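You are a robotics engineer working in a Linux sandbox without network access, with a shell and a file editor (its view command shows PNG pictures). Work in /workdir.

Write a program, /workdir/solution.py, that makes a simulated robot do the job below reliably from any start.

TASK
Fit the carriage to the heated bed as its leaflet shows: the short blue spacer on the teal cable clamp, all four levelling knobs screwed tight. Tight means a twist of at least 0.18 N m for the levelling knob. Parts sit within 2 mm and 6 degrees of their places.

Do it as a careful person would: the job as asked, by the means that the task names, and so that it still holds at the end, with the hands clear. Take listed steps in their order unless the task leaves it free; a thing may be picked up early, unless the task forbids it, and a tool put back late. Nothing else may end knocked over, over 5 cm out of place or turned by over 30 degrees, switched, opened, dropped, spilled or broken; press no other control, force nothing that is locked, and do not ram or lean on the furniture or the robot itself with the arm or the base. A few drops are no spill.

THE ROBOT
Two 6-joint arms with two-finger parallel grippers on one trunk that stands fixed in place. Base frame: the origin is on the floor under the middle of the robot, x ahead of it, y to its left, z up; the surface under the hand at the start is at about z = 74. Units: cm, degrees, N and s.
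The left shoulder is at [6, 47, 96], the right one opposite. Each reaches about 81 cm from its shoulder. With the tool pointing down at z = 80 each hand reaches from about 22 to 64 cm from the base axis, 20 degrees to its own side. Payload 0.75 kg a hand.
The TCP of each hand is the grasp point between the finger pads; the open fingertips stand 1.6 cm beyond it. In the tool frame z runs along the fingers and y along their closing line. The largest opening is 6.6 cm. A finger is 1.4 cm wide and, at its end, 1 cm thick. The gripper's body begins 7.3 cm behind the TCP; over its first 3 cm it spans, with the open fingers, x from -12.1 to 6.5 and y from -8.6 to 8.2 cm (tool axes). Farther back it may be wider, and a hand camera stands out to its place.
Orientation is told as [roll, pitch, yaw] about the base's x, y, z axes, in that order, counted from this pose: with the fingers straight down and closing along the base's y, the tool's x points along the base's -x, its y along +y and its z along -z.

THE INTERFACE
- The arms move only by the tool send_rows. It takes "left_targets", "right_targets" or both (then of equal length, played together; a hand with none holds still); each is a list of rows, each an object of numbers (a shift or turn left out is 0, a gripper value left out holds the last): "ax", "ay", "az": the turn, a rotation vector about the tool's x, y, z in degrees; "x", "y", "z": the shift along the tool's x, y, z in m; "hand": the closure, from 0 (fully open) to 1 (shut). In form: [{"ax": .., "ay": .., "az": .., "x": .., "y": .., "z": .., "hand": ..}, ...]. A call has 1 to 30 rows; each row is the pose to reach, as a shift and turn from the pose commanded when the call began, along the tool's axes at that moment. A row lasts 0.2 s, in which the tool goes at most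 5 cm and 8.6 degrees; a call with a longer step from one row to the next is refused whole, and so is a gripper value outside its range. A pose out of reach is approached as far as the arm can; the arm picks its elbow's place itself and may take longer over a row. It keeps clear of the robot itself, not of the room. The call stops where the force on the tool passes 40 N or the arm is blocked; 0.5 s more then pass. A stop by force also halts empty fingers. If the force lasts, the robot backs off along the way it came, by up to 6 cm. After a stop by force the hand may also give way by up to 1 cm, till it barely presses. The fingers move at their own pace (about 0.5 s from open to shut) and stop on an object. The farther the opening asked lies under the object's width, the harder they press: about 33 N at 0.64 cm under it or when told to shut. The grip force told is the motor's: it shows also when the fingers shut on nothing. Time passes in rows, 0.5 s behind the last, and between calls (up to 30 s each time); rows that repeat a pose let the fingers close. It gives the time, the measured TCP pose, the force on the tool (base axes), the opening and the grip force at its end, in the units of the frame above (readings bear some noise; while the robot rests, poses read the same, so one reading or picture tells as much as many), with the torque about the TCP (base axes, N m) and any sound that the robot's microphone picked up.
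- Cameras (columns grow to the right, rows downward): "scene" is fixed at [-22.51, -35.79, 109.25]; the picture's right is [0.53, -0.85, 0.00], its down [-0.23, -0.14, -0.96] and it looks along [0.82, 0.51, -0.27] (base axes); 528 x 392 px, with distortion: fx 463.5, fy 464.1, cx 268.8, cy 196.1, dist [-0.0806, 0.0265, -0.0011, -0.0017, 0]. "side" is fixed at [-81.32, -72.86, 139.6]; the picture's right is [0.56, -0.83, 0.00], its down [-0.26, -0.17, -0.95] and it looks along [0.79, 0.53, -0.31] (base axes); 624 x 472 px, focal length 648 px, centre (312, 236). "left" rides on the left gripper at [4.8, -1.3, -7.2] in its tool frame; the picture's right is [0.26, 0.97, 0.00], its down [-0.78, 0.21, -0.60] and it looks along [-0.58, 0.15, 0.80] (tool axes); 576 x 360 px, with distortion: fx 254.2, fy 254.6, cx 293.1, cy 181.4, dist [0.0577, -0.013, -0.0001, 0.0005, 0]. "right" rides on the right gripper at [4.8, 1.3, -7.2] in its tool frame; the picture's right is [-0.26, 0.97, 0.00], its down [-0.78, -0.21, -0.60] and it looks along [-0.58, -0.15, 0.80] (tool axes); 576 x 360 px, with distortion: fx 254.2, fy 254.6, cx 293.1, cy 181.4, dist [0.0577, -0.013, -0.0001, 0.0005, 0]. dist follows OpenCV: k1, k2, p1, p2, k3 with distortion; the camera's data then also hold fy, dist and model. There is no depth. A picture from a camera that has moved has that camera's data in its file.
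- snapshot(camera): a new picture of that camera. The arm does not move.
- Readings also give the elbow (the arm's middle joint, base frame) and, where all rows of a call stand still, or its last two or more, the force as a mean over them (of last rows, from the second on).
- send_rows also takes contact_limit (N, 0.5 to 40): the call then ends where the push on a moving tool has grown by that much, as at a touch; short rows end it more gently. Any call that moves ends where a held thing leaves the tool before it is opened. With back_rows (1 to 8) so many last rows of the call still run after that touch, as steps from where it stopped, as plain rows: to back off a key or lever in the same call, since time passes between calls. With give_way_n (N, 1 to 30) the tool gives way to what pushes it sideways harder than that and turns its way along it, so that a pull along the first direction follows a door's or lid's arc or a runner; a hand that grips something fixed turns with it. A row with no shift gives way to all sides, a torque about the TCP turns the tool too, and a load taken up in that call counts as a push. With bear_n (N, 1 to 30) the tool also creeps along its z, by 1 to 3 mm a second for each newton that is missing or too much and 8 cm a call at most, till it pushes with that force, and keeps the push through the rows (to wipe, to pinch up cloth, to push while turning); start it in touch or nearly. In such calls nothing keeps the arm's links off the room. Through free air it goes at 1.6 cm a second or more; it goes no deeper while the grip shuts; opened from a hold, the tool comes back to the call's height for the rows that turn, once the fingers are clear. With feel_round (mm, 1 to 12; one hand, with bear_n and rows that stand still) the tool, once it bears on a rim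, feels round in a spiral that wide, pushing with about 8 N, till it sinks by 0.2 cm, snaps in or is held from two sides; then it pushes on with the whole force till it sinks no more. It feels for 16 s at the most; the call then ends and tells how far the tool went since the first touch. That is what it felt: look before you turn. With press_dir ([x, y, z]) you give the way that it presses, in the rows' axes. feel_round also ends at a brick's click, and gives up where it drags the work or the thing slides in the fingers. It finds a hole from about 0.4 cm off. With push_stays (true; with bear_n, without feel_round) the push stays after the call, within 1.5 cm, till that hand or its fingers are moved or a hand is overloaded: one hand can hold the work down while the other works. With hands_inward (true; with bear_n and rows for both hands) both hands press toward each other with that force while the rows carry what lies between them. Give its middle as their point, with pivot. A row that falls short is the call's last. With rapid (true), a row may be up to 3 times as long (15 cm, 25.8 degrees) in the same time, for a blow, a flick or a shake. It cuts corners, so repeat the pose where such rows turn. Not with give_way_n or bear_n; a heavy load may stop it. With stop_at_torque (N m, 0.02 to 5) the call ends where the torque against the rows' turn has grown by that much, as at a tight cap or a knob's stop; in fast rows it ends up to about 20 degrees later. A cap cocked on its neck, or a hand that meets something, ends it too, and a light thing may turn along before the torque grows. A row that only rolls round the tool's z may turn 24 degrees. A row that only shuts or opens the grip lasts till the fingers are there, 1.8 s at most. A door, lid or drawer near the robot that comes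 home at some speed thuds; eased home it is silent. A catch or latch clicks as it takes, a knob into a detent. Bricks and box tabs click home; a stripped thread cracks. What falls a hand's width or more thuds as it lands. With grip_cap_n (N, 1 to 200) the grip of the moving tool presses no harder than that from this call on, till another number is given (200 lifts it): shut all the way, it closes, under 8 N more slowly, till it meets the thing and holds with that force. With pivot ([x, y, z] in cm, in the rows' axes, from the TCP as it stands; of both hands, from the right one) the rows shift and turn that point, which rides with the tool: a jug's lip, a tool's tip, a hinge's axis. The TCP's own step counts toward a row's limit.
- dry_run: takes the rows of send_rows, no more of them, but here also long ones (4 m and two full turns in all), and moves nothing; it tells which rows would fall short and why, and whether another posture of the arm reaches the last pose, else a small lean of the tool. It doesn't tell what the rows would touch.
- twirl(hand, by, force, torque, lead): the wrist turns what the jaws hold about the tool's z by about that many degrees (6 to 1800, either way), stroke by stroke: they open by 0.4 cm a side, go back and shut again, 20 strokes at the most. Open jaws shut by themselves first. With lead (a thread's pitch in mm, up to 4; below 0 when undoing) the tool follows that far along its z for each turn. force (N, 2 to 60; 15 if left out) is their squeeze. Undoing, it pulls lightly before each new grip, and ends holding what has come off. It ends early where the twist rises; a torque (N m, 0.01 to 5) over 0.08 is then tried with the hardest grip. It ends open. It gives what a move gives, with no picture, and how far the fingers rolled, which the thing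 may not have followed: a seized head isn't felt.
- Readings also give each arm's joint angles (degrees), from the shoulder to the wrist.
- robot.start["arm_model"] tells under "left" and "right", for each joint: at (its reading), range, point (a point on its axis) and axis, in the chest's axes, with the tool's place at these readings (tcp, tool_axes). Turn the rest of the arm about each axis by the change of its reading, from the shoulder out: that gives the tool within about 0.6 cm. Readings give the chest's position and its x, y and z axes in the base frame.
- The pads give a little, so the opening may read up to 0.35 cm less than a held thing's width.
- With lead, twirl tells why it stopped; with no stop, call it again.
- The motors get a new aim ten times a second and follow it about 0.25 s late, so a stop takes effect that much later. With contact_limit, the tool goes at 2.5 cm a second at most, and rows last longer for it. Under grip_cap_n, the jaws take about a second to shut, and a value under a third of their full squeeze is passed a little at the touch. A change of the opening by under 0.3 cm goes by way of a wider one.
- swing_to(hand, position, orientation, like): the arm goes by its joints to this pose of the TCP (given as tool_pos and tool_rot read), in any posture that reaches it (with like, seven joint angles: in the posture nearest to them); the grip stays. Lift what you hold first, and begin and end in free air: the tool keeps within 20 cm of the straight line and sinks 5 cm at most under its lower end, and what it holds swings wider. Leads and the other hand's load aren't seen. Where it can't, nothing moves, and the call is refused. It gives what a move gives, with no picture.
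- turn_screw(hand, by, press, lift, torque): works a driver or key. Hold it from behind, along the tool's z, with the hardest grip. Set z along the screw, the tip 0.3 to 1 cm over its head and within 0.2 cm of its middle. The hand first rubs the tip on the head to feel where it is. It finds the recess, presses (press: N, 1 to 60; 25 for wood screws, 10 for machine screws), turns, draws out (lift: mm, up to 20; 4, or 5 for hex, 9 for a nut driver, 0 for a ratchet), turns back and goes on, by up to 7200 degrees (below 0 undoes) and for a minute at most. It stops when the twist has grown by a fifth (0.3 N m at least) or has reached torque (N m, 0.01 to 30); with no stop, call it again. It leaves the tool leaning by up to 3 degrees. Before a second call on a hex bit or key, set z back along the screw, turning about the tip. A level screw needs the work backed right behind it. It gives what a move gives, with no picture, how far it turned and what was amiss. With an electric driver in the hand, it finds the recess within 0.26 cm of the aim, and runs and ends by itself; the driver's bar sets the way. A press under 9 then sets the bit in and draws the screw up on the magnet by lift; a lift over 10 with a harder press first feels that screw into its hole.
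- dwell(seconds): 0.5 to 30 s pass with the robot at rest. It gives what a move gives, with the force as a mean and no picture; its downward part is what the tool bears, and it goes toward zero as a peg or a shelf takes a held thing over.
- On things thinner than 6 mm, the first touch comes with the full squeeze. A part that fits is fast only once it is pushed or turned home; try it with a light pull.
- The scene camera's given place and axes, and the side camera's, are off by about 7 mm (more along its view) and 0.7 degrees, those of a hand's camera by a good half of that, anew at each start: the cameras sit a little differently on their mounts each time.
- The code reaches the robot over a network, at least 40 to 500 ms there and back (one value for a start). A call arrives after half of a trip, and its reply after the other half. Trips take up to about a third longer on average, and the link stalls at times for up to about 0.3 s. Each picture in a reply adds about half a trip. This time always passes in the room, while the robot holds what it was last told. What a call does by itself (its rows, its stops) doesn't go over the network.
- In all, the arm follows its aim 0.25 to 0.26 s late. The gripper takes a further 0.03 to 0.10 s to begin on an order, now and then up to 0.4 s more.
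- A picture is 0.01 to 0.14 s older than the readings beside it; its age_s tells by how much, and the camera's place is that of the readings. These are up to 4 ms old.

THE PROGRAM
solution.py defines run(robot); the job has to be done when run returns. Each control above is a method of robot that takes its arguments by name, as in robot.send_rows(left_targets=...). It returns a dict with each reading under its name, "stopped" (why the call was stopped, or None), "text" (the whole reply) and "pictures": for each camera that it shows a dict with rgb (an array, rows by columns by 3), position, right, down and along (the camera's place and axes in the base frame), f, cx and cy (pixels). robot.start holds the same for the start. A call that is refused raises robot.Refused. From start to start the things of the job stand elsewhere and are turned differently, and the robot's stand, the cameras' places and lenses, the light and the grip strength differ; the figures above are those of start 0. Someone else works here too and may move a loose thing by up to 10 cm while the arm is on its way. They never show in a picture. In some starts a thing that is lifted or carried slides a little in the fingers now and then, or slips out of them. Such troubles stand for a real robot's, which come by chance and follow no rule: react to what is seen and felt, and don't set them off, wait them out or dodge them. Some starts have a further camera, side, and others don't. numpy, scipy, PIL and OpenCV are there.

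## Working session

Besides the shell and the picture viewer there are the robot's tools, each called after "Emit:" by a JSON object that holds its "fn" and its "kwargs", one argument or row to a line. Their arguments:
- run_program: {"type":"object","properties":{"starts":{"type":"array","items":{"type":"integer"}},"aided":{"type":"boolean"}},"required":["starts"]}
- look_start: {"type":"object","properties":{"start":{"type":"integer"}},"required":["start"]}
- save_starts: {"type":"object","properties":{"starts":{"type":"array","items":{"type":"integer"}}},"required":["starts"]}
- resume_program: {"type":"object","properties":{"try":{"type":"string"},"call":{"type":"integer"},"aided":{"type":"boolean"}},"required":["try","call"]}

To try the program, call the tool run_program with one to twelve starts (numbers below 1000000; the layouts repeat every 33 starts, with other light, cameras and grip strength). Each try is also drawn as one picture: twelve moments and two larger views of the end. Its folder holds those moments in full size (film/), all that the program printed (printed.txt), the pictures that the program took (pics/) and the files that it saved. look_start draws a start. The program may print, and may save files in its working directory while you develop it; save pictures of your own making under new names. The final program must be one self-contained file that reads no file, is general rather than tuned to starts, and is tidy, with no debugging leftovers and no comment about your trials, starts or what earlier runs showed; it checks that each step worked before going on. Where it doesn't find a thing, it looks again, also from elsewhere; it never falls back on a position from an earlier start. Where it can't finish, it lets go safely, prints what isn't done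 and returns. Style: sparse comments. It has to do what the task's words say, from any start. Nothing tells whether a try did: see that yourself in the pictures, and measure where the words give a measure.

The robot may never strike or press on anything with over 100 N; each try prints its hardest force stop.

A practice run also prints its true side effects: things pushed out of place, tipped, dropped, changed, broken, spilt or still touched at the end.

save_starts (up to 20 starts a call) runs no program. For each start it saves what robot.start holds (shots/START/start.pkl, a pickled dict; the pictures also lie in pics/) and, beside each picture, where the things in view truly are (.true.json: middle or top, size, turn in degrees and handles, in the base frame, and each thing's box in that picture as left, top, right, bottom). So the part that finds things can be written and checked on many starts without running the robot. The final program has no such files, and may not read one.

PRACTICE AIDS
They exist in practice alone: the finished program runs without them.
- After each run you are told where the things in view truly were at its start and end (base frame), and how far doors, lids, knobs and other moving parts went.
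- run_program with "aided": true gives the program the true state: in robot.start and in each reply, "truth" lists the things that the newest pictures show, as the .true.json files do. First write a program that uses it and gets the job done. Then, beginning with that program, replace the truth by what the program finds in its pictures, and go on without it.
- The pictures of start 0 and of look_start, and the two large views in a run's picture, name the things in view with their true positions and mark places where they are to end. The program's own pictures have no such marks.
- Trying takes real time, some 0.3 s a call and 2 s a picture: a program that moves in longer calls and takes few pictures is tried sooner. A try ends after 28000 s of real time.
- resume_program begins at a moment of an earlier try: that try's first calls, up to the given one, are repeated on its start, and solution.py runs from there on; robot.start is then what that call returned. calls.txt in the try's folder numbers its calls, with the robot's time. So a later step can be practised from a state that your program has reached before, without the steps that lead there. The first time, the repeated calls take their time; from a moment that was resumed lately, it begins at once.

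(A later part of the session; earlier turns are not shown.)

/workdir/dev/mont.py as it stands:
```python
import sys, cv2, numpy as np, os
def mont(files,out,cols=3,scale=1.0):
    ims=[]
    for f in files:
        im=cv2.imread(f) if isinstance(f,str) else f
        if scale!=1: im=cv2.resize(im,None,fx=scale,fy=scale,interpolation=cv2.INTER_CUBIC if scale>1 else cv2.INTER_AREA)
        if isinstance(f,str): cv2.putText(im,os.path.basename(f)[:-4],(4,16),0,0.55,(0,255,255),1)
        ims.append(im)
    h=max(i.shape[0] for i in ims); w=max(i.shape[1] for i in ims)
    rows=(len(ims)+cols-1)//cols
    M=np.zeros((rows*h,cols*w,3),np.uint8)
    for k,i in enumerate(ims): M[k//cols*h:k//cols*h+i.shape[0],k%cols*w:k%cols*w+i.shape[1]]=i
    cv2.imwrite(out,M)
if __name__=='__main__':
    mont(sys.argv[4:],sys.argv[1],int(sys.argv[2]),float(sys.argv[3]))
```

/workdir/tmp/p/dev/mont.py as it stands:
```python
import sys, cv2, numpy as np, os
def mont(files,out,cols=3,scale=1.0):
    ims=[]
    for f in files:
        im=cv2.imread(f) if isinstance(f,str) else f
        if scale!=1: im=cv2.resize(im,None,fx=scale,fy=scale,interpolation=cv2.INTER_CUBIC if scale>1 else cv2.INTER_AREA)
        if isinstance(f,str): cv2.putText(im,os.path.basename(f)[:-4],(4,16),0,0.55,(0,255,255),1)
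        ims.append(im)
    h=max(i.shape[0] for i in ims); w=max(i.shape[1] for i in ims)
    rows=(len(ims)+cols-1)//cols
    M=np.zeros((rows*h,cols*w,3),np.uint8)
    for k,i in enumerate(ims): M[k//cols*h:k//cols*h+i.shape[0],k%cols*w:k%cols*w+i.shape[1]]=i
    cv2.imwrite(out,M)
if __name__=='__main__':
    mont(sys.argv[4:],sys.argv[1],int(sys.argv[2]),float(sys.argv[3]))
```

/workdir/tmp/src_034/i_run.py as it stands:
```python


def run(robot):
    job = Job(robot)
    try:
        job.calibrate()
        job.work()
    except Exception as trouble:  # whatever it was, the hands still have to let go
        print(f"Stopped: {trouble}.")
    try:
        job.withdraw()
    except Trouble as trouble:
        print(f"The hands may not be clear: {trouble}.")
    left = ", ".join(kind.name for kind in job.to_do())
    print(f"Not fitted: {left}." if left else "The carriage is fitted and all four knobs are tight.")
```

```bash
cd /workdir; cat src/d_arm.py src/e_rig.py src/i_run.py
```

```text
# ---------------------------------------------------------------- the arms

FULL_GAP = 6.6
JOINTS = [0, 1, 3, 4, 5, 6]
APPROACH_WAY = np.array([1, 1, 1, 1, -1, 1])
SHOULDER = np.array([0, 1, 0, 0, 0, 0])
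JOINT_TOLERANCE = np.array([0.025, 0.03, 0.04, 0.05, 0.05, 0.15])


class Trouble(Exception):
    """A step did not go as intended."""


class Chain:
    """Kinematics of one arm; joint angles are in degrees, counted as on the left arm."""

    def __init__(self, start, side):
        model = start["arm_model"][side]
        chest = np.array(start["chest position"])
        self.signs = np.ones(6) if side == "left" else np.array([-1, 1, 1, -1, 1, -1])
        self.home = np.array(model["at"])[JOINTS] * self.signs
        self.low, self.high = np.sort(np.array(model["range"])[JOINTS].T * self.signs, 0)
        self.points = np.array(model["point"])[JOINTS] + chest
        self.axes = unit(np.array(model["axis"])[JOINTS]) * self.signs[:, None]
        self.skews = [np.cross(np.eye(3), a) for a in self.axes]
        self.tool = pose(model["tcp"] + chest, np.transpose(model["tool_axes"]))
        self.shoulder = self.points[1]

    def links(self, q):
        frames = [np.eye(4)]
        for K, point, angle in zip(self.skews, self.points, (q - self.home) * DEG):
            step = np.eye(4)
            step[:3, :3] += np.sin(angle) * K + (1 - np.cos(angle)) * K @ K
            step[:3, 3] = point - step[:3, :3] @ point
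            frames.append(frames[-1] @ step)
        return frames[1:]

    def forward(self, q):
        return self.links(q)[-1] @ self.tool

    def jacobian(self, q):
        frames = self.links(q)
        tcp = (frames[-1] @ self.tool)[:3, 3]
        axes = np.array([F[:3, :3] @ a for F, a in zip(frames, self.axes)])
        points = np.array([carry(F, p) for F, p in zip(frames, self.points)])
        return np.r_[np.cross(axes, tcp - points).T, axes.T] * DEG

    def solve(self, T, q):
        """Joint angles for a pose, starting from q; None where there are none."""
        q = np.array(q, float)
        for _ in range(40):
            error = difference(T, self.forward(q))
            if np.abs(error).max() < 1e-5:
                q[5] = wrap(q[5])
                return q
            step = np.linalg.lstsq(self.jacobian(q), error, rcond=None)[0]
            q += step * min(1, 30 / np.abs(step[:5]).max())
            q[2] = np.clip(q[2], 3, 175)
        return None

    def posture(self, T, margin=2.5):
        """Joint angles for a pose, with elbow and wrist well bent; None where it is out of reach."""
        bearing = heading(T[:3, 3] - 20 * T[:3, 2] - self.shoulder)
        q = self.solve(T, [-bearing, 25, 70, 0, 80, 0])
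        if q is None or q[2] < 20 or q[4] < 18 or (q < self.low + margin).any() or (q > self.high - margin).any():
            return None
        return q

    def stretch(self, poses):
        return norm(poses[..., :3, 3] - 20 * poses[..., :3, 2] - self.shoulder)


class Slack:
    """How far each joint's command has to lead it: a sag, plus friction either way."""

    SCATTER = np.array([0.06, 0.13, 0.2, 0.13, 0.22, 0.18])

    def __init__(self):
        self.terms = np.array([[0, 0.12], [-0.65, 1.1], [0.05, 0.4], [0, 0.08], [-0.1, 0.3], [0, 0.15]])
        self.doubt = np.array([np.diag([s, 0.6 * s]) ** 2 for s in (0.15, 0.5, 0.3, 0.2, 0.25, 0.2)])

    def lead(self, way):
        return self.terms[:, 0] + way * self.terms[:, 1]

    def drift(self, amount):
        self.doubt += np.diag([1, 0.1]) * np.square(amount * self.SCATTER)[:, None, None]

    def learn(self, way, lead, moved):
        error = lead - self.lead(way)
        for j in np.flatnonzero(way * moved > 0.25):
            h = np.array([1, way[j]])
            gain = self.doubt[j] @ h / (h @ self.doubt[j] @ h + self.SCATTER[j] ** 2)
            self.terms[j] += gain * np.clip(error[j], -1, 1)
            self.doubt[j] -= np.outer(gain, h @ self.doubt[j])
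        self.terms[:, 1] = np.clip(self.terms[:, 1], 0.03, 2.0)


def told_pose(reply, side):
    spin = Rotation.from_euler("xyz", reply[side + "_tool_rot"], degrees=True).as_matrix()
    return pose(reply[side + "_tool_pos"], spin @ TOOL_DOWN)


def row(twist, gap):
    values = dict(zip(("x", "y", "z", "ax", "ay", "az"), map(float, twist * np.repeat([0.01, 1 / DEG], 3))))
    return values if gap is None else dict(values, hand=float(np.clip(1 - gap / FULL_GAP, 0, 1)))


class Arm:
    """One arm. Goals are true poses: joint errors and slack are made up for here."""

    def __init__(self, robot, side):
        self.robot, self.side = robot, side
        self.chain = Chain(robot.start, side)
        self.slack = Slack()
        self.errors = np.zeros(6)
        self.hand = inverse(nominal_mount(1 if side == "left" else -1))  # the tool, seen from its camera
        self.gains = np.ones(3)
        self.q = self.last_seen = self.chain.home
        self.read(robot.start)
        self.aim, self.aimed = told_pose(robot.start, side), self.q
        self.unsure = True  # the commanded pose is known only roughly

    def read(self, reply):
        self.reply = reply
        self.gap = reply[self.side + "_finger_gap"]
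        self.twist = reply[self.side + "_wrist_torque"][2]
        angles = np.array(reply[self.side + "_joint angles"])[JOINTS] * self.chain.signs
        self.q = self.joints(told_pose(reply, self.side), angles)

    def call(self, control, **arguments):
        try:
            self.read(control(**arguments))
        except self.robot.Refused as refusal:
            raise Trouble(f"a move was refused: {refusal}") from refusal

    def joints(self, told, near):
        q = self.chain.solve(told, near)
        return near if q is None else q

    @property
    def tool(self):
        return self.chain.forward(self.q + self.errors)

    def camera(self, q):
        return self.chain.forward(q + self.errors) @ inverse(self.hand)

    def snap(self):
        view = View(self.robot.snapshot(camera=self.side)["pictures"][self.side], self.gains)
        view.arm, view.gap, view.q, view.camera = self, self.gap, self.q, self.camera(self.q)
        view.hide(self.hand, finger_hulls(self.gap))
        return view

    def bearing(self, point):
        return heading(point - self.chain.shoulder)

    def viewpoint(self, target, aside, back, height):
        """An upright tool pose within reach from which the camera faces the target."""
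        place = target - back * level(self.bearing(target) + aside) + height * UP
        for _ in range(40):
            T = upright(place, heading(target - place))
            if self.chain.posture(T) is not None and self.chain.posture(T)[2] > 30:
                return T
            place = place - level(self.bearing(place))
        raise Trouble(f"the {self.side} arm can't look there")

    def raised(self, T, height):
        """A pose above T, drawn toward the shoulder where the arm would fall short."""
        high = shifted(T, height * UP)
        excess = self.chain.stretch(high) - max(self.chain.stretch(T), 58.5)
        return shifted(high, -1.1 * max(excess, 0) * level(self.bearing(high[:3, 3])))

    def path(self, start, goal, step):
        """Joint angles along a straight line; the wrist rolls evenly."""
        end = self.chain.posture(goal)
        if end is None:
            raise Trouble(f"a pose is out of the {self.side} arm's reach")
        first = self.chain.forward(start)
        lean = between(first[:3, 2], goal[:3, 2])
        count = max(norm(goal[:3, 3] - first[:3, 3]), norm(difference(goal, first)[3:]) * 20,
                    abs(end[5] - start[5]) * 0.35, lean * 0.5) / step
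        points, q = [], start
        for share in np.linspace(0, 1, int(count) + 2)[1:-1]:
            axis = first[:3, 2] + share * (goal[:3, 2] - first[:3, 2])
            now = self.chain.forward(q)[:3, :3]
            place = first[:3, 3] + share * (goal[:3, 3] - first[:3, 3])
            q = self.joints(pose(place, swing(now[:, 2], axis) @ now), q).copy()
            q[5] = start[5] + share * (end[5] - start[5])
            points.append(q)
        return points + [end]

    def route(self, goals, step):
        points = [self.q + self.errors]
        for goal in goals:
            points += self.path(points[-1], goal, step)
        return np.array(points[1:])

    def move(self, *goals, step=3.0, gap=None, rest=2):
        """Passes through the goals along straight lines."""
        before, held, way, aims = self.q, self.q, np.zeros(6), []
        for q in self.route(goals, step) - self.errors:
            moving = np.abs(q - held) > JOINT_TOLERANCE
            way, held = np.where(moving, np.sign(q - held), way), np.where(moving, q, held)
            aims.append(held + self.slack.lead(way))
        self.send(aims + aims[-1:] * rest, gap)
        self.slack.drift(min(0.03 * np.abs(self.q - before)[1:3].sum(), 1.0))

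    def lift(self, height):
        self.move(shifted(self.tool, height * UP), step=1.2)
        if self.unsure:
            self.reset()

    def approach(self, goal, drop=1.0, free=True, gap=None):
        """Comes down on a pose with every joint's slack taken up the same way."""
        end, above = (self.chain.posture(shifted(goal, h * UP)) for h in (0, drop))
        if end is None or above is None:
            raise Trouble(f"a pose is out of the {self.side} arm's reach")
        way = APPROACH_WAY
        above[[0, 3, 5]] = end[[0, 3, 5]]
        above[2] = min(above[2], end[2])
        back = above - way * [0.7, 0.8, 1.0, 1.3, 1.0, 1.3]
        first = back + self.slack.lead(-way)
        line = np.r_[np.linspace(back, above, 5), np.linspace(above, end, int(drop / 0.3) + 2)[1:], [end]]
        aims = np.r_[[first, first], line + self.slack.lead(way)] - self.errors
        self.send([(self.aimed + aims[0]) / 2, *aims], gap)
        if free:
            self.slack.drift(0.3)
            self.slack.learn(way, self.aimed - self.q, way)
        return difference(self.tool, goal)

    def sink(self, depth):
        """Goes on straight down after an approach."""
        q = self.q + self.errors
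        change = self.joints(shifted(self.tool, -depth * UP), q) - q
        steps = np.r_[np.linspace(0, 1, int(depth / 0.2) + 2)[1:], np.ones(4)]
        try:
            self.send(self.aimed + np.outer(steps, change))
        except Trouble:  # the joints' friction can pass for a hard touch
            self.ease(press=0.4)

    def seek(self):
        """Bears down and feels round till the held thing drops in."""
        down = [float(x) for x in self.aim[:3, :3].T @ -UP]
        if self.play([row(np.zeros(6), None)] * 3, self.aimed, self.aim, bear_n=4, feel_round=3, press_dir=down):
            self.reset()

    def reset(self):
        """Makes the measured pose the commanded one."""
        self.aimed, self.aim, self.unsure = self.q, told_pose(self.reply, self.side), False
        self.call(self.robot.swing_to, hand=self.side, position=self.reply[self.side + "_tool_pos"],
                  orientation=self.reply[self.side + "_tool_rot"], like=self.reply[self.side + "_joint angles"])
        note("reset", self.aimed - self.q, felt(self))  #D

    def ease(self, press=0.0):
        """Stays where it is and stops pushing, or bears down from the shoulder by `press` degrees."""
        if self.unsure:
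            self.reset()
        self.send([self.q + self.slack.lead(np.sign(press) * SHOULDER) + press * SHOULDER] * 2)

    def send(self, aims, gap=None):
        """Commands a run of joint angles as rows."""
        poses, q, T = [], self.aimed, self.aim
        for aim in aims:
            error = difference(self.chain.forward(aim), T)
            count = int(max(norm(error[:3]) / 4.6, norm(error[3:]) / DEG / 8)) + 1
            poses += [(p, self.chain.forward(p)) for p in np.linspace(q, aim, count + 1)[1:]]
            q, T = poses[-1]
        while poses:
            batch, poses = poses[:20], poses[20:]
            if not self.play([row(to_twist(inverse(self.aim) @ T), gap) for _, T in batch], *batch[-1]):
                raise Trouble(f"the {self.side} arm was stopped: {self.reply['stopped']}")
            if np.abs(self.aimed - self.q)[:5].max() > 9:
                self.reset()
                raise Trouble(f"the {self.side} arm didn't follow")

    def play(self, rows, aimed, aim, **options):
        self.call(self.robot.send_rows, **{self.side + "_targets": rows}, **options)
        if self.reply["stopped"]:
            note("STOPPED", felt(self))  #D
            aimed, aim, self.unsure = self.q, told_pose(self.reply, self.side), True
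            self.slack.drift(1)
        self.aimed, self.aim = aimed, aim
        return not self.reply["stopped"]

    def roll(self, degrees, pace=23.5, **options):
        """Turns the wrist alone; False where that was stopped."""
        rows = [{"az": float(a)} for a in np.linspace(0, degrees, int(abs(degrees) / pace) + 2)[1:]]
        aim = self.aim @ pose(rotation=turn(UP, degrees))
        return self.play(rows, self.joints(aim, self.aimed - (0, 0, 0, 0, 0, degrees)), aim, **options)

    def rest(self):
        self.call(self.robot.dwell, seconds=0.5)

    def fingers(self, gap):
        self.send([self.aimed] * 2, gap)

    def holds(self, kind):
        return abs(self.gap - kind.width + 0.15) < 0.45


# ---------------------------------------------------------------- calibration

BOARD_COLOUR = np.array([160, 145, 118])
PLATE_HEIGHT = 75.3


def fit_fingers(views, hand):
    """Where the tool is for its camera, from the fingers' outline against several backgrounds."""
    edges = finger_edges(views[0].gap)
    normal = edges.drawn(views[0], hand)[1]
    shifts = grid(*[np.arange(-1.3, 1.31, 0.1)] * 3)
    uv = views[0].project(carry(hand, edges.points + shifts[:, None]))
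    score = 0
    for view in views:
        view.uncover()
        grey = view.smooth.mean(2)
        score += np.minimum(np.abs(sample(grey, uv + 2 * normal) - sample(grey, uv - 2 * normal)), 15).mean(1)
    guess = hand @ pose(shifts[score.argmax()])
    fits = [Fit(view, np.eye(4), lambda eye, reach: [edges], guess, spread(0.5, 0.4), (4, 3, 2, 2)) for view in views]
    return max(fits, key=lambda fit: fit.merit)


def colour_gains(views, points):
    """Gains that give the board, seen at most of these points, its usual colour."""
    pixels = [view.pixels(points) for view in views]
    colours = np.concatenate([sample(view.rgb, uv[view.sees(uv)]) for view, uv in zip(views, pixels)])
    if len(colours) < 30:
        return np.ones(3)
    red, _, blue = shares(colours)
    warm = colours[(red - blue > np.percentile(red - blue, 50)) & (red - blue < 0.25)]
    return BOARD_COLOUR / np.median(warm, axis=0)


def worth(fit):
    """A bed fit's merit, less a toll for leaving the guess: the heater's tracks look alike a pitch apart."""
    return fit.merit - 25 * min(norm(fit.twist[:2]), TRACE_PITCH)


def fit_bed(view, model, guess, doubt):
    """The best of a few fits, begun at and around the guess."""
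    blur = np.sqrt(doubt[0, 0] + doubt[1, 1] + 100 * doubt[5, 5]) * view.focal[0] / norm(guess[:3, 3])
    reaches = [r for r in (18, 12, 8, 5) if r < 3 * blur] + [4, 3, 2, 2]
    fits = []
    for shift in sorted(grid((0, -0.6, 0.6), (0, -TRACE_PITCH, TRACE_PITCH), [0]), key=norm):
        if shift @ np.linalg.solve(doubt[:3, :3], shift) < 9:
            fits.append(Fit(view, np.eye(4), model, guess, doubt, reaches, shift))
            if fits[-1].share > 0.8 or fits[0].count < 30:
                break
    return max(fits, key=worth)


class Rig:
    """A Kalman filter over each arm's joint errors and camera mount, and the bed's pose."""

    def __init__(self, robot):
        self.left, self.right = self.arms = [Arm(robot, side) for side in ("left", "right")]
        self.bed = None
        self.model = BARE
        self.prior = np.zeros((30, 30))
        for first in (0, 12):
            self.prior[first:first + 6, first:first + 6] = np.diag([1.0, 1.0, 1.0, 3.0, 3.0, 3.0]) ** 2
        self.prior[24:, 24:] = spread([0, 0, 0.3], [0.1, 0.1, 0])
        self.doubt = self.prior.copy()

    def first(self, arm):
        return 12 * self.arms.index(arm)

    def adjust_camera(self, arm, views):
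        """Sets the arm's colour gains and camera mount from pictures of the board."""
        fit = fit_fingers(views, arm.hand)
        note("fingers", arm.side, fit.hits, fit.share)  #D
        if fit.share < 1 - 0.025 * len(views):
            return False
        arm.hand, i = fit.pose, self.first(arm) + 6
        self.prior[i:i + 6, i:i + 6] = self.doubt[i:i + 6, i:i + 6] = fit.doubt + spread(0.02, 0.05)
        for view in views:
            view.hide(arm.hand, finger_hulls(view.gap))
            view.camera = arm.camera(view.q)
        arm.gains = colour_gains(views, grid(np.arange(36, 57), np.arange(-26, 38), [PLATE_HEIGHT]))
        for view in views:
            view.rgb *= np.float32(arm.gains)
        return True

    def loosen(self, shift, degrees):
        """The bed may have slid."""
        self.doubt[24:, 24:] += spread([shift, shift, 0], [0, 0, degrees])

    def _expect(self, view):
        arm = view.arm

        def seen(x):
            tool = arm.chain.forward(view.q + arm.errors + x[:6])
            return arm.hand @ from_twist(x[6:12]) @ inverse(tool) @ self.bed @ from_twist(x[12:])

        now = seen(np.zeros(18))
        slope = np.zeros((6, 30))
        columns = np.r_[self.first(arm) + np.arange(12), 24:30]
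        slope[:, columns] = np.transpose([to_twist(inverse(now) @ seen(d)) for d in 1e-4 * np.eye(18)]) / 1e-4
        return now, slope

    def refine(self, view, hits=28):
        """Learns from the bed in a picture; False where it is not seen as expected."""
        arm, i = view.arm, self.first(view.arm)
        wander = 0.015 + 0.003 * min(norm((view.q - arm.last_seen)[:3]), 30)
        self.doubt[i:i + 6, i:i + 6] += np.eye(6) * wander ** 2
        arm.last_seen = view.q
        now, slope = self._expect(view)
        doubt, jolted = self.doubt, self.doubt.copy()
        jolted[i:i + 6, i:i + 6] += np.eye(6) * 0.15 ** 2
        jolted[24:, 24:] += spread([0.7, 0.7, 0], [0, 0, 3])
        expected, wider = (slope @ d @ slope.T + spread(0.025, 0.1) for d in (doubt, jolted))
        fit = fit_bed(view, self.model, now, expected)
        if fit.count > 50 and (fit.share < 0.55 or fit.strays > 0.1 * fit.hits):
            other = fit_bed(view, self.model, now, wider)
            note("   wider", fit.hits, fit.strays, fit.count, "->", other.hits, other.strays, other.count, other.twist * np.repeat([1, 1 / DEG], 3))  #D
            if other.merit > 35 and worth(other) > 1.15 * worth(fit):
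                fit, doubt, expected = other, jolted, wider
        self.fit = fit  #D
        if fit.hits < max(hits, 2.7 * fit.strays) or fit.share < 0.55:
            return False
        gain = doubt @ slope.T @ np.linalg.inv(expected)
        change = gain @ fit.twist
        self.doubt = doubt + np.diag(0.08 * change) ** 2 - gain @ (expected - fit.doubt) @ gain.T
        for each in self.arms:
            own = change[self.first(each):][:12]
            each.errors, each.hand = each.errors + own[:6], each.hand @ from_twist(own[6:])
        self.bed = self.bed @ from_twist(change[24:])
        view.camera = arm.camera(view.q)
        return True

    def relearn(self, views):
        """Goes over the first pictures again, now that the errors are roughly known."""
        self.doubt = self.prior.copy()
        self.loosen(1, 2)
        return sum(self.refine(view) for view in views)

    def locate(self, view):
        """Searches a picture for the bed."""
        known, doubt = self.bed, self.doubt.copy()
        if known is None:
            guesses = bed_guesses(view, view.on_level([view.centre * (1, 0.6)], PLATE_HEIGHT)[0], 0, 36)
        else:
            guesses = bed_guesses(view, known[:3, 3], heading(known[:, 0]), 15)
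        for guess in guesses:
            self.bed = guess
            self.loosen(3, 10)
            if self.refine(view, hits=100):
                return True
            self.bed, self.doubt = known, doubt.copy()
        return False


def run(robot):
    job = Job(robot)
    try:
        job.calibrate()
        job.work()
        job.check_over()
    except Exception as trouble:  # whatever it was, the hands still have to let go
        print(f"Stopped: {trouble}.")
    try:
        job.withdraw()
    except Trouble as trouble:
        print(f"The hands may not be clear: {trouble}.")
    left = ", ".join(kind.name for kind in job.to_do())
    print(f"Not fitted: {left}." if left else "The carriage is fitted and all four knobs are tight.")
```

```bash
cd /workdir; cat src/a_geom.py src/c_models.py src/f_room.py; cat tmp/mont.py; ls runs/042_start3021 runs/042_start3021/pics | head -120
```

```text
"""Fit the carriage to the heated bed: spacers, carriage, levelling knobs.

Lengths are in cm. Poses are 4x4 matrices; a twist is a shift followed by a
rotation vector in radians. The heated bed is the yardstick: each picture of it
refines both its place and the joint errors of the arm that took the picture.
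"""
import copy

import cv2
import numpy as np
from scipy.spatial.transform import Rotation

DEG = np.pi / 180
UP = np.array([0.0, 0.0, 1.0])
TOOL_DOWN = np.diag([-1.0, 1.0, -1.0])


# ---------------------------------------------------------------- geometry

def norm(v):
    return np.linalg.norm(v, axis=-1)


def unit(v):
    v = np.asarray(v, float)
    return v / np.maximum(norm(v), 1e-9)[..., None]


def wrap(angle, period=360.0):
    return (angle + period / 2) % period - period / 2


def heading(v):
    return np.arctan2(v[1], v[0]) / DEG


def level(angle):
    return np.array([np.cos(angle * DEG), np.sin(angle * DEG), 0.0])


def turn(axis, degrees):
    return Rotation.from_rotvec(unit(axis) * degrees * DEG).as_matrix()


def swing(a, b):
    """The smallest rotation that takes direction a to direction b."""
    return turn(np.cross(a, b), between(a, b))


def between(a, b):
    return np.arctan2(norm(np.cross(a, b)), np.dot(a, b)) / DEG


def pose(position=(0, 0, 0), rotation=None):
    T = np.eye(4)
    T[:3, 3] = position
    if rotation is not None:
        u, _, v = np.linalg.svd(rotation)
        T[:3, :3] = u @ v
    return T


def upright(position, yaw):
    """A tool pose with the fingers down; the hand's camera faces along `yaw`."""
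    return pose(position, turn(UP, yaw) @ TOOL_DOWN)


def inverse(T):
    return np.linalg.inv(T)


def carry(T, points):
    return np.asarray(points, float) @ T[:3, :3].T + T[:3, 3]


def shifted(T, shift):
    return pose(shift) @ T


def from_twist(x):
    return pose(x[:3], Rotation.from_rotvec(x[3:]).as_matrix())


def to_twist(T):
    return np.r_[T[:3, 3], Rotation.from_matrix(T[:3, :3]).as_rotvec()]


def difference(goal, now):
    """Shift and turn from one pose to another, in base axes."""
    spin = Rotation.from_matrix(goal[:3, :3] @ now[:3, :3].T).as_rotvec()
    return np.r_[goal[:3, 3] - now[:3, 3], spin]


def spread(shift, degrees):
    """Covariance of a twist from its standard deviations."""
    return np.diag(np.r_[np.ones(3) * shift, np.ones(3) * degrees * DEG] ** 2)


def ramp(x, low, high):
    return np.clip((x - low) / (high - low), 0, 1)


def grid(*axes):
    return np.stack(np.meshgrid(*axes, indexing="ij"), -1).reshape(-1, len(axes))


# ---------------------------------------------------------------- the fingers

TIP, TIP_X = 1.6, 0.39


def darker(inside, outside):
    return ramp(outside.sum(-1) - inside.sum(-1), 15, 60)


def unlike(inside, outside):
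    return ramp(norm(outside - inside), 8, 25)


def finger_edges(gap):
    edges = []
    for side in (-1, 1):
        front, back = (np.array([TIP_X + x, side * gap / 2, TIP]) for x in (0.53, -0.53))
        edges += [segment(front, back, (0, -side, 0.3), unlike, 0.17),
                  segment(front, front + (0.59, side * 1.34, -3), (1, 0, 1), unlike, 0.25),
                  segment(back, back + (-0.8, side * 0.15, -3), (-1, -side, 0), unlike, 0.25)]
    return joined(edges)


def finger_hulls(gap):
    point = [(x, 0, TIP) for x in (-0.14, 0.92)] + [(x, y, -3.9) for x in (-1.7, 2.0) for y in (0, 2.5)]
    root = [(x, y, z) for x, z in ((2.45, -3.4), (-2.2, -3.4), (2.9, -6.0), (-2.2, -7.0)) for y in (0.0, 2.6)]
    return [(np.array(part) + (0, gap / 2, 0)) * (1, side, 1) for part in (point, root) for side in (-1, 1)]


def nominal_mount(sign):
    axes = [[0.256 * sign, 0.9665, 0], [-0.776, 0.2055 * sign, -0.5965], [-0.5765, 0.153 * sign, 0.8025]]
    return pose((4.8, -1.3 * sign, -7.2), np.transpose(axes))


# ---------------------------------------------------------------- the heated bed

PLATE_HALF = 9.01
SCREWS = np.array([[6, 7.2, 0], [6, -7.2, 0], [-6, -7.2, 0], [-6, 7.2, 0]])
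SCREW_TOP, CLAMP_TOP, SPACER_TOP, DECK = 2.85, 0.6, 1.8, 2.2
TRACE_PITCH = 0.7231


def plate_test(inside, outside):
    (ri, gi, bi), (ro, go, bo) = shares(inside), shares(outside)
    plain = ramp(np.abs(ri - gi), 0.14, 0.1) * ramp(np.abs(ro - go), 0.1, 0.06)
    board = ramp(ro - bo, 0.04, 0.06) * ramp(outside.sum(-1) / (inside.sum(-1) + 30), 1.15, 1.4)
    return plain * np.maximum(ramp((ro - bo) - (ri - bi), 0.015, 0.045), board)


def patch_test(inside, outside):
    (ri, _, bi), (ro, _, bo) = shares(inside), shares(outside)
    return ramp((ri - bi) - (ro - bo), 0.04, 0.1) * ramp(ro - bo, 0.15, 0.08)


def clamp_test(inside, outside):
    (ri, gi, _), (ro, go, _) = shares(inside), shares(outside)
    return ramp(gi - ri, 0.04, 0.09) * np.maximum(ramp(go - ro, 0.1, 0.05), darker(outside, inside))


def plug_test(inside, outside):
    (ri, gi, bi), (ro, go, bo) = shares(inside), shares(outside)
    yellow = ramp(gi - bi, 0.12, 0.2) * ramp(ri - gi, 0.16, 0.1) * ramp(ri - gi, -0.05, -0.02)
    return yellow * np.maximum(ramp(np.minimum(ro, go) - bo, 0.18, 0.12), darker(outside, inside))


class Traces(Edges):
    """The heater's bright tracks, measured by the phase of their pattern."""

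    def measure(self, view, T, reach):
        phase = np.linspace(-2 * np.pi, 2 * np.pi, 24, endpoint=False) + np.pi / 12
        step = self.out[:, None] * (phase * TRACE_PITCH / (2 * np.pi))[:, None]
        line = view.project(carry(T, self.points[:, None] + step))
        seen = view.sees(line).all(1) & (norm(line[:, 0] - line[:, -1]) > 13)
        points, out = self.points[seen], self.out[seen]
        strip = points[:, None] + step[seen]
        grey = sum(sample(view.rgb, view.project(carry(T, strip + s * self.along[seen][:, None]))).mean(-1)
                   for s in (-0.2, -0.1, 0, 0.1, 0.2)) / 5
        basis = np.c_[np.cos(phase), np.sin(phase), phase ** 0, phase, phase ** 2]
        terms = grey @ np.linalg.pinv(basis).T
        size, rest = np.hypot(terms[:, 0], terms[:, 1]), (grey - terms @ basis.T).std(1)
        shift = np.arctan2(terms[:, 1], terms[:, 0]) * TRACE_PITCH / (2 * np.pi)
        found = view.project(carry(T, points + out * shift[:, None]))
        normal = self.only(seen).drawn(view, T)[1]
        return points, found, normal, (size > 1.5) & (size > 1.8 * rest) & (size < 30)


def unhidden(edges, eye, covers):
    """Drops points whose line of sight passes through (height, test) covers."""
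    keep = np.ones(len(edges.points), bool)
    for height, covered in covers:
        rise = (height - edges.points[:, 2:]) / np.maximum(eye[2] - edges.points[:, 2:], 0.1)
        keep &= ~(covered((edges.points + rise * (eye - edges.points))[:, :2]) & (rise[:, 0] > 0.01))
    return type(edges)(edges.points[keep], edges.along[keep], edges.out[keep], edges.test)


def box_cover(x0, x1, y0, y1):
    return lambda p: (p[:, 0] > x0) & (p[:, 0] < x1) & (p[:, 1] > y0) & (p[:, 1] < y1)


def bed_model(covers=()):
    plate = rectangle(-PLATE_HALF, PLATE_HALF, -PLATE_HALF, PLATE_HALF, 0, plate_test, 0.35)
    blocks = [rectangle(-0.9, 0.9, -1.2, 1.2, 0.02, patch_test, 0.25),
              rectangle(4.8, 9.8, 6.01, 8.39, CLAMP_TOP, clamp_test, 0.25),
              rectangle(8.2, 9.75, 6.3, 8.1, 1.42, plug_test, 0.25)]
    blocks[1] = blocks[1].only(blocks[1].points[:, 0] < 8)
    spots = grid(np.arange(-6.4, 7.3, 0.8), -7.62 + np.arange(1, 21) * TRACE_PITCH, [0])
    traces = Traces(spots[(np.abs(spots[:, 0]) > 1.3) | (np.abs(spots[:, 1]) > 2.1)], (1, 0, 0), (0, 1, 0), None)
    clamp = [(z, box_cover(4.5, 10.1, 5.7, 8.7)) for z in (0.2, CLAMP_TOP)]
    covers = list(covers) + [(1.4, box_cover(8, 10, 6.1, 8.3))]

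    def model(eye, reach):
        sharp = ((eye - plate.points) * plate.out).sum(1) < (0.25 if reach < 5 else 5) * eye[2]
        low = [outline(plate.only(sharp), eye, 0.1)] + [traces] * (reach < 3)
        return [unhidden(e, eye, covers + clamp) for e in low] + [unhidden(e, eye, covers) for e in blocks]

    return model


def bed_guesses(view, around, yaw, within):
    """Likely poses of the bed: a grey square with a teal clamp in one corner."""
    red, green, blue = shares(view.smooth)
    layers = np.dstack([ramp(red - blue, 0.075, 0.045) * 2 - 1, ramp(green - red, 0.04, 0.09)])
    x, y, _ = PATTERN_CELLS.T
    size = np.maximum(np.abs(x), np.abs(y))
    square = np.where(size < 9, np.where(size > 7.5, 1, 0.1), -1.0 * (size < 10.5))
    clamp = 12.0 * ((np.abs(x - 6.8) < 2.5) & (np.abs(y - 7.2) < 1.5))
    return matches(view, layers, (square, clamp), around, yaw + np.arange(-88, 92, 4), within)




# ---------------------------------------------------------------- room to move

def gripper_points(gap):
    """Points on the fingers, the rail, the camera and the bracket opposite it."""
    points = []
    for z in (TIP, 0.7, -0.4, -2.0, -3.9):
        up = (TIP - z) / 5.5
        xs, ys = np.linspace(-0.31 - 1.4 * up, 1.09 + 0.9 * up, 3), gap / 2 + np.linspace(0, 1 + 1.5 * up, 3)
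        points.append(grid(xs, np.r_[ys, -ys], [z]))
    return np.concatenate(points + [grid((-2.8, 0, 2.8), np.linspace(-8.8, 8.8, 11), [-7.0]),
                                    grid((4.5, 6.7), np.linspace(-2.8, 2.8, 5), [-6.8]),
                                    grid((-12.4, -10.5), (-2.6, -0.9, 0.9, 2.6), (-9.0, -13.0))])


def clearance(poses, points, blocks):
    """The least distance of the points from the blocks, at each pose; height counts threefold."""
    world = np.float32(points @ poses[:, :3, :3].transpose(0, 2, 1) + poses[:, None, :3, 3])
    least = np.full(len(poses), 9.0)
    for frame, half, rounding in blocks:
        x, y, z = np.moveaxis(world @ np.float32(frame[:3, :3].T) + np.float32(frame[:3, 3]), -1, 0)
        x, y = np.abs(x) - half[0], np.abs(y) - half[1]
        aside = np.where((x > 0) & (y > 0), np.hypot(x, y), np.maximum(x, y)) - rounding
        least = np.minimum(least, np.maximum(aside, 3 * z).min(1))
    return least


def furniture(home, depth):
    """The robot's stand, and what surrounds the bed's first place; the leaflet stands behind `depth`."""
    leaflet = home @ pose((max(21.5, depth + 3.5), 0, -1.3), turn((0, 1, 0), -60))
    return [block(home, (-17, 60), (-80, 80), -1.3), block(home, (-13.5, 18.5), (-35, 35), -0.5),
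            block(home, (-4, 9), (-24.7, -20.5), 0.5), block(leaflet, (0, 31), (-22, 22), 0),
            block(np.eye(4), (-20, 19), (-70, 70), 87.5)]


def bed_blocks(bed):
    return [block(bed, (-9, 9), (-9, 9), 0), block(bed, (4.8, 9.8), (6, 8.4), CLAMP_TOP),
            block(bed, (8.2, 9.8), (6.3, 8.1), 1.45)] + [
                block(bed @ pose(screw), (0, 0), (0, 0), SCREW_TOP, 0.6) for screw in SCREWS]


def slant(poses):
    return np.arccos(np.clip(-poses[..., 2, 2], -1, 1)) / DEG


def wrist_roll(arm, poses):
    outward = poses[:, :3, 3] - 20 * poses[:, :3, 2] - arm.chain.shoulder
    return wrap(heading(poses[:, :3, 1].T) - 90 - heading(outward.T))


def strain(arm, poses, reach):
    """What speaks against each pose: a stretched arm, a slanted tool, a wrist near its stop."""
    stretch, roll = arm.chain.stretch(poses), np.abs(wrist_roll(arm, poses))
    cost = 6 * ramp(stretch, reach - 4, reach) ** 2 + (slant(poses) / 20) ** 2 + 3 * ramp(roll, 130, 165)
    return np.where((stretch > reach) | (roll > 165), np.inf, cost)


def squeeze(room):
    return np.where(room < 0.1, np.inf, 12 * ramp(room, 0.75, 0.1) ** 2)


def cheapest(arm, poses, costs):
    """Index of the cheapest pose that the arm can come down on with room to correct, or None."""
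    for k in np.argsort(costs)[:np.isfinite(costs).sum()]:
        if all(arm.chain.posture(shifted(poses[k], h * UP), margin=4) is not None for h in (0, 6)):
            return k
    return None


def grasps(thing):
    """Tool poses on a thing, and the lean that each has to it."""
    poses, leans = [], []
    for lean in thing.kind.LEANS:
        for spin in thing.kind.SPINS:
            R = thing.pose[:3, :3] @ turn(UP, spin) @ leaned(lean)
            if slant(R) < 46:
                grip = thing.kind.grip(lean, slant(R))
                poses += [pose(thing.place - R @ (grip + shallow * UP), R) for shallow in (0, 0.25)]
                leans += [lean, lean]
    return np.array(poses), np.array(leans)


def stances(kind, held, foot):
    """Poses that stand a held round part on a point, as upright as the hand can lean."""
    lean = lean_of(held)
    tilt = turn((0, 1, 0), lean - np.clip(lean, -32, 42))
    return np.array([pose(foot + kind.rise(tilt[:, 2]) * UP, turn(UP, yaw) @ tilt) for yaw in range(0, 360, 10)])
import sys, glob, cv2, numpy as np, os
r, lo, hi = sys.argv[1], int(sys.argv[2]), int(sys.argv[3])
out = sys.argv[4] if len(sys.argv)>4 else 'tmp/m.png'
fs = [f for f in sorted(glob.glob(f'runs/{r}/pics/*.png')) if lo<=int(os.path.basename(f).split('_')[0])<=hi]
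tiles=[]
for f in fs:
    t=cv2.resize(cv2.imread(f),(320,200),interpolation=cv2.INTER_AREA)
    cv2.putText(t,r[-4:]+' '+os.path.basename(f)[:-4],(4,16),0,0.5,(0,255,255),1); tiles.append(t)
while len(tiles)%4: tiles.append(np.zeros((200,320,3),np.uint8))
cv2.imwrite(out,np.vstack([np.hstack(tiles[i:i+4]) for i in range(0,len(tiles),4)]))
runs/042_start3021:
calls.txt
film
film.png
pics
printed.txt
solution.py

runs/042_start3021/pics:
000_left.json
000_left.png
000_right.json
000_right.png
000_scene.json
000_scene.png
000_side.json
000_side.png
006_left.json
006_left.png
008_left.json
008_left.png
011_left.json
011_left.png
013_left.json
013_left.png
016_left.json
016_left.png
018_left.json
018_left.png
021_left.json
021_left.png
025_right.json
025_right.png
027_right.json
027_right.png
030_right.json
030_right.png
032_right.json
032_right.png
035_right.json
035_right.png
037_right.json
037_right.png
040_right.json
040_right.png
042_right.json
042_right.png
045_right.json
045_right.png
047_right.json
047_right.png
051_left.json
051_left.png
053_left.json
053_left.png
056_left.json
056_left.png
058_left.json
058_left.png
061_left.json
061_left.png
063_left.json
063_left.png
067_left.json
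067_left.png
071_left.json
071_left.png
076_left.json
076_left.png
080_left.json
080_left.png
083_left.json
083_left.png
085_left.json
085_left.png
087_left.json
087_left.png
092_left.json
092_left.png
096_left.json
096_left.png
098_left.json
098_left.png
102_left.json
102_left.png
108_left.json
108_left.png
111_left.json
111_left.png
114_left.json
114_left.png
120_left.json
120_left.png
122_left.json
122_left.png
126_left.json
126_left.png
131_left.json
131_left.png
134_left.json
134_left.png
137_left.json
137_left.png
143_left.json
143_left.png
145_left.json
145_left.png
148_left.json
148_left.png
154_left.json
154_left.png
156_left.json
156_left.png
160_left.json
160_left.png
165_left.json
165_left.png
168_left.json
168_left.png
171_left.json
```

```bash
cd /workdir; python3 tmp/mont.py 042_start3021 60 135 tmp/m1.png; python3 tmp/mont.py 042_start3021 135 260 tmp/m2.png; cut -c1-200 runs/042_start3021/calls.txt | sed -n 55,110p
```

```text
55 98.3 s send_rows
56 101.5 s send_rows
57 101.6 s snapshot
58 105.9 s send_rows
59 107.1 s send_rows
60 108.9 s send_rows
61 109.0 s snapshot
62 113.4 s send_rows
63 116.6 s send_rows
64 116.7 s snapshot
65 120.1 s send_rows
66 120.2 s snapshot
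67 123.6 s send_rows
68 123.7 s snapshot
69 126.3 s send_rows
70 126.4 s snapshot
71 127.5 s send_rows
72 128.8 s send_rows
73 130.4 s send_rows
74 130.5 s snapshot
75 135.3 s send_rows
76 138.3 s send_rows
77 138.4 s snapshot
78 142.4 s send_rows
79 142.5 s snapshot
80 147.3 s send_rows
81 149.5 s send_rows
82 149.6 s snapshot
83 150.7 s send_rows
84 151.7 s send_rows
85 153.3 s send_rows
86 157.2 s send_rows
87 157.3 s snapshot
88 161.3 s send_rows
89 161.4 s snapshot
90 166.2 s send_rows
91 167.6 s send_rows
92 167.7 s snapshot
93 168.8 s send_rows
94 169.8 s send_rows
95 171.4 s send_rows
96 174.9 s send_rows
97 175.0 s snapshot
98 179.0 s send_rows
99 179.1 s snapshot
100 183.8 s send_rows
101 185.2 s send_rows
102 185.4 s snapshot
103 186.5 s send_rows
104 187.5 s send_rows
105 189.1 s send_rows
106 192.6 s send_rows
107 192.7 s snapshot
108 196.7 s send_rows
109 196.8 s snapshot
110 201.6 s send_rows
```

View /workdir/tmp/m1.png

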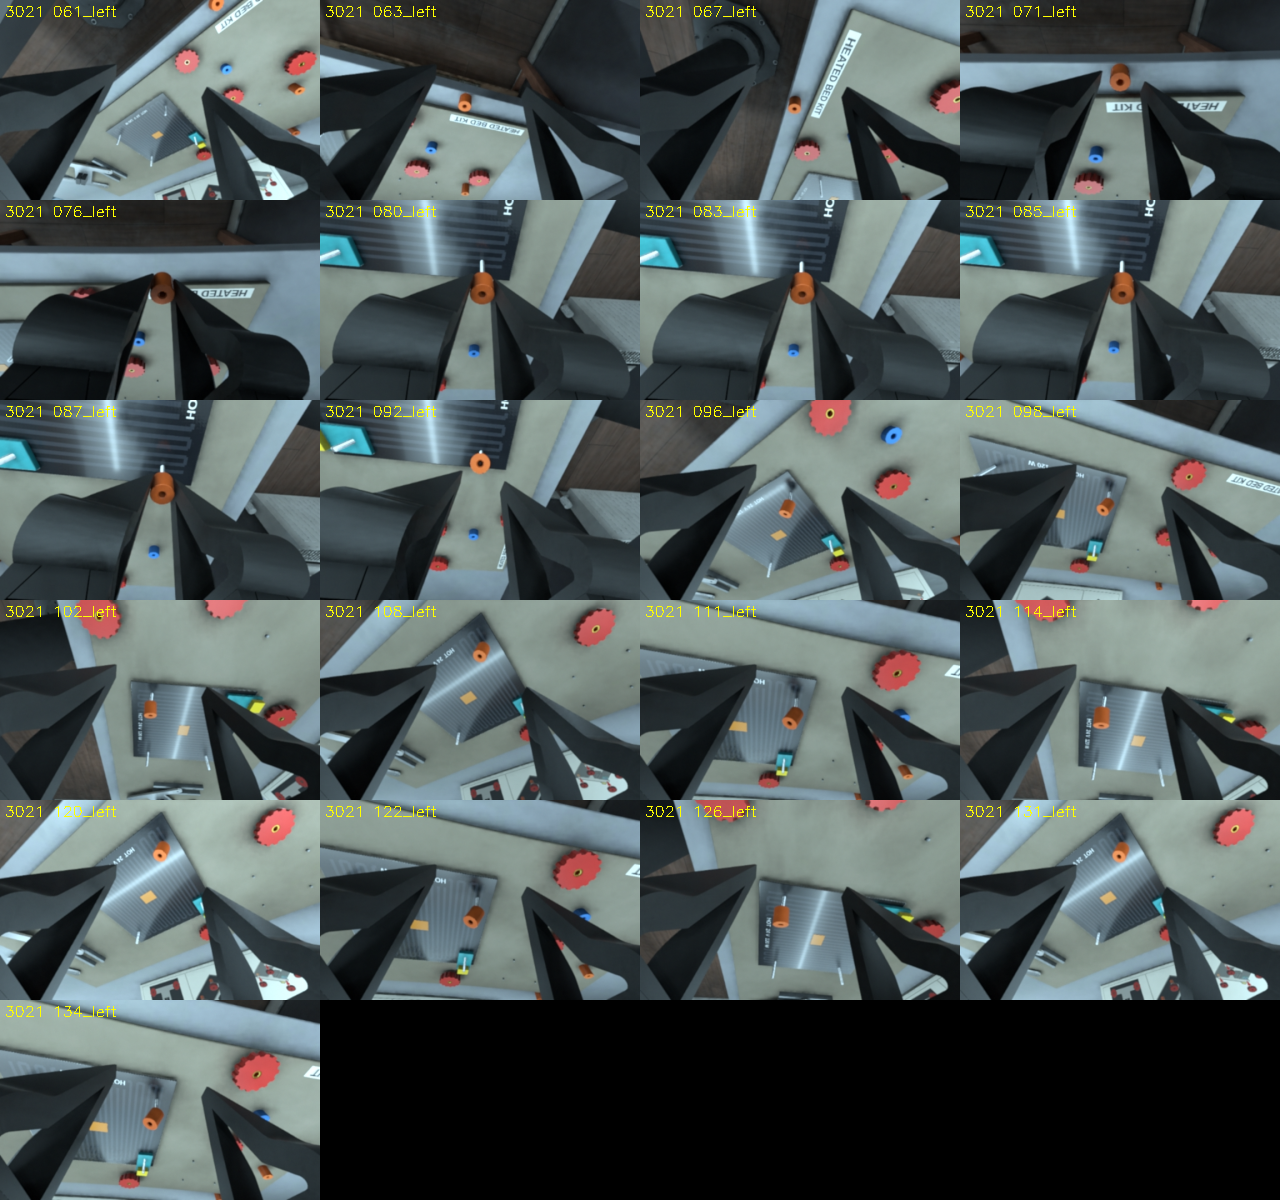

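```bash
cd /workdir; python3 - <<'E'
import cv2, numpy as np
r='runs/042_start3021/pics/'
def crop(n,cx,cy,s=70,k=4):
    im=cv2.imread(r+n+'.png'); x0=max(0,cx-s); y0=max(0,cy-s)
    t=cv2.resize(im[y0:y0+2*s,x0:x0+2*s],None,fx=k*0.75,fy=k*0.75,interpolation=cv2.INTER_CUBIC)
    cv2.putText(t,n,(4,16),0,0.5,(0,255,255),1); return t
ts=[crop('085_left',292,150),crop('087_left',292,150),crop('092_left',288,110),crop('111_left',272,200),crop('114_left',255,195),crop('108_left',290,90)]
cv2.imwrite('tmp/m3.png',np.vstack([np.hstack(ts[:3]),np.hstack(ts[3:])]))
E
python3 tmp/mont.py 042_start3009 60 175 tmp/m1.png; ls runs/042_start3028/pics/*.png | wc -l; ls runs/042_start3028/pics/*.png | tail -60 | xargs -n1 basename | tr '\n' ' '
```

```text
199
382_left.png 384_left.png 388_left.png 393_left.png 395_left.png 397_left.png 399_left.png 401_left.png 403_left.png 406_right.png 409_right.png 411_right.png 413_right.png 415_right.png 417_right.png 420_left.png 422_left.png 424_left.png 426_left.png 428_left.png 431_left.png 434_left.png 439_left.png 441_left.png 443_left.png 445_left.png 447_left.png 449_left.png 452_right.png 455_right.png 457_right.png 459_right.png 461_right.png 463_right.png 466_left.png 468_left.png 470_left.png 472_left.png 474_left.png 476_left.png 480_left.png 485_left.png 487_left.png 489_left.png 491_left.png 493_left.png 495_left.png 498_right.png 500_right.png 502_right.png 504_right.png 507_right.png 509_right.png 512_left.png 514_left.png 516_left.png 518_left.png 520_left.png 522_left.png 525_left.png 
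```

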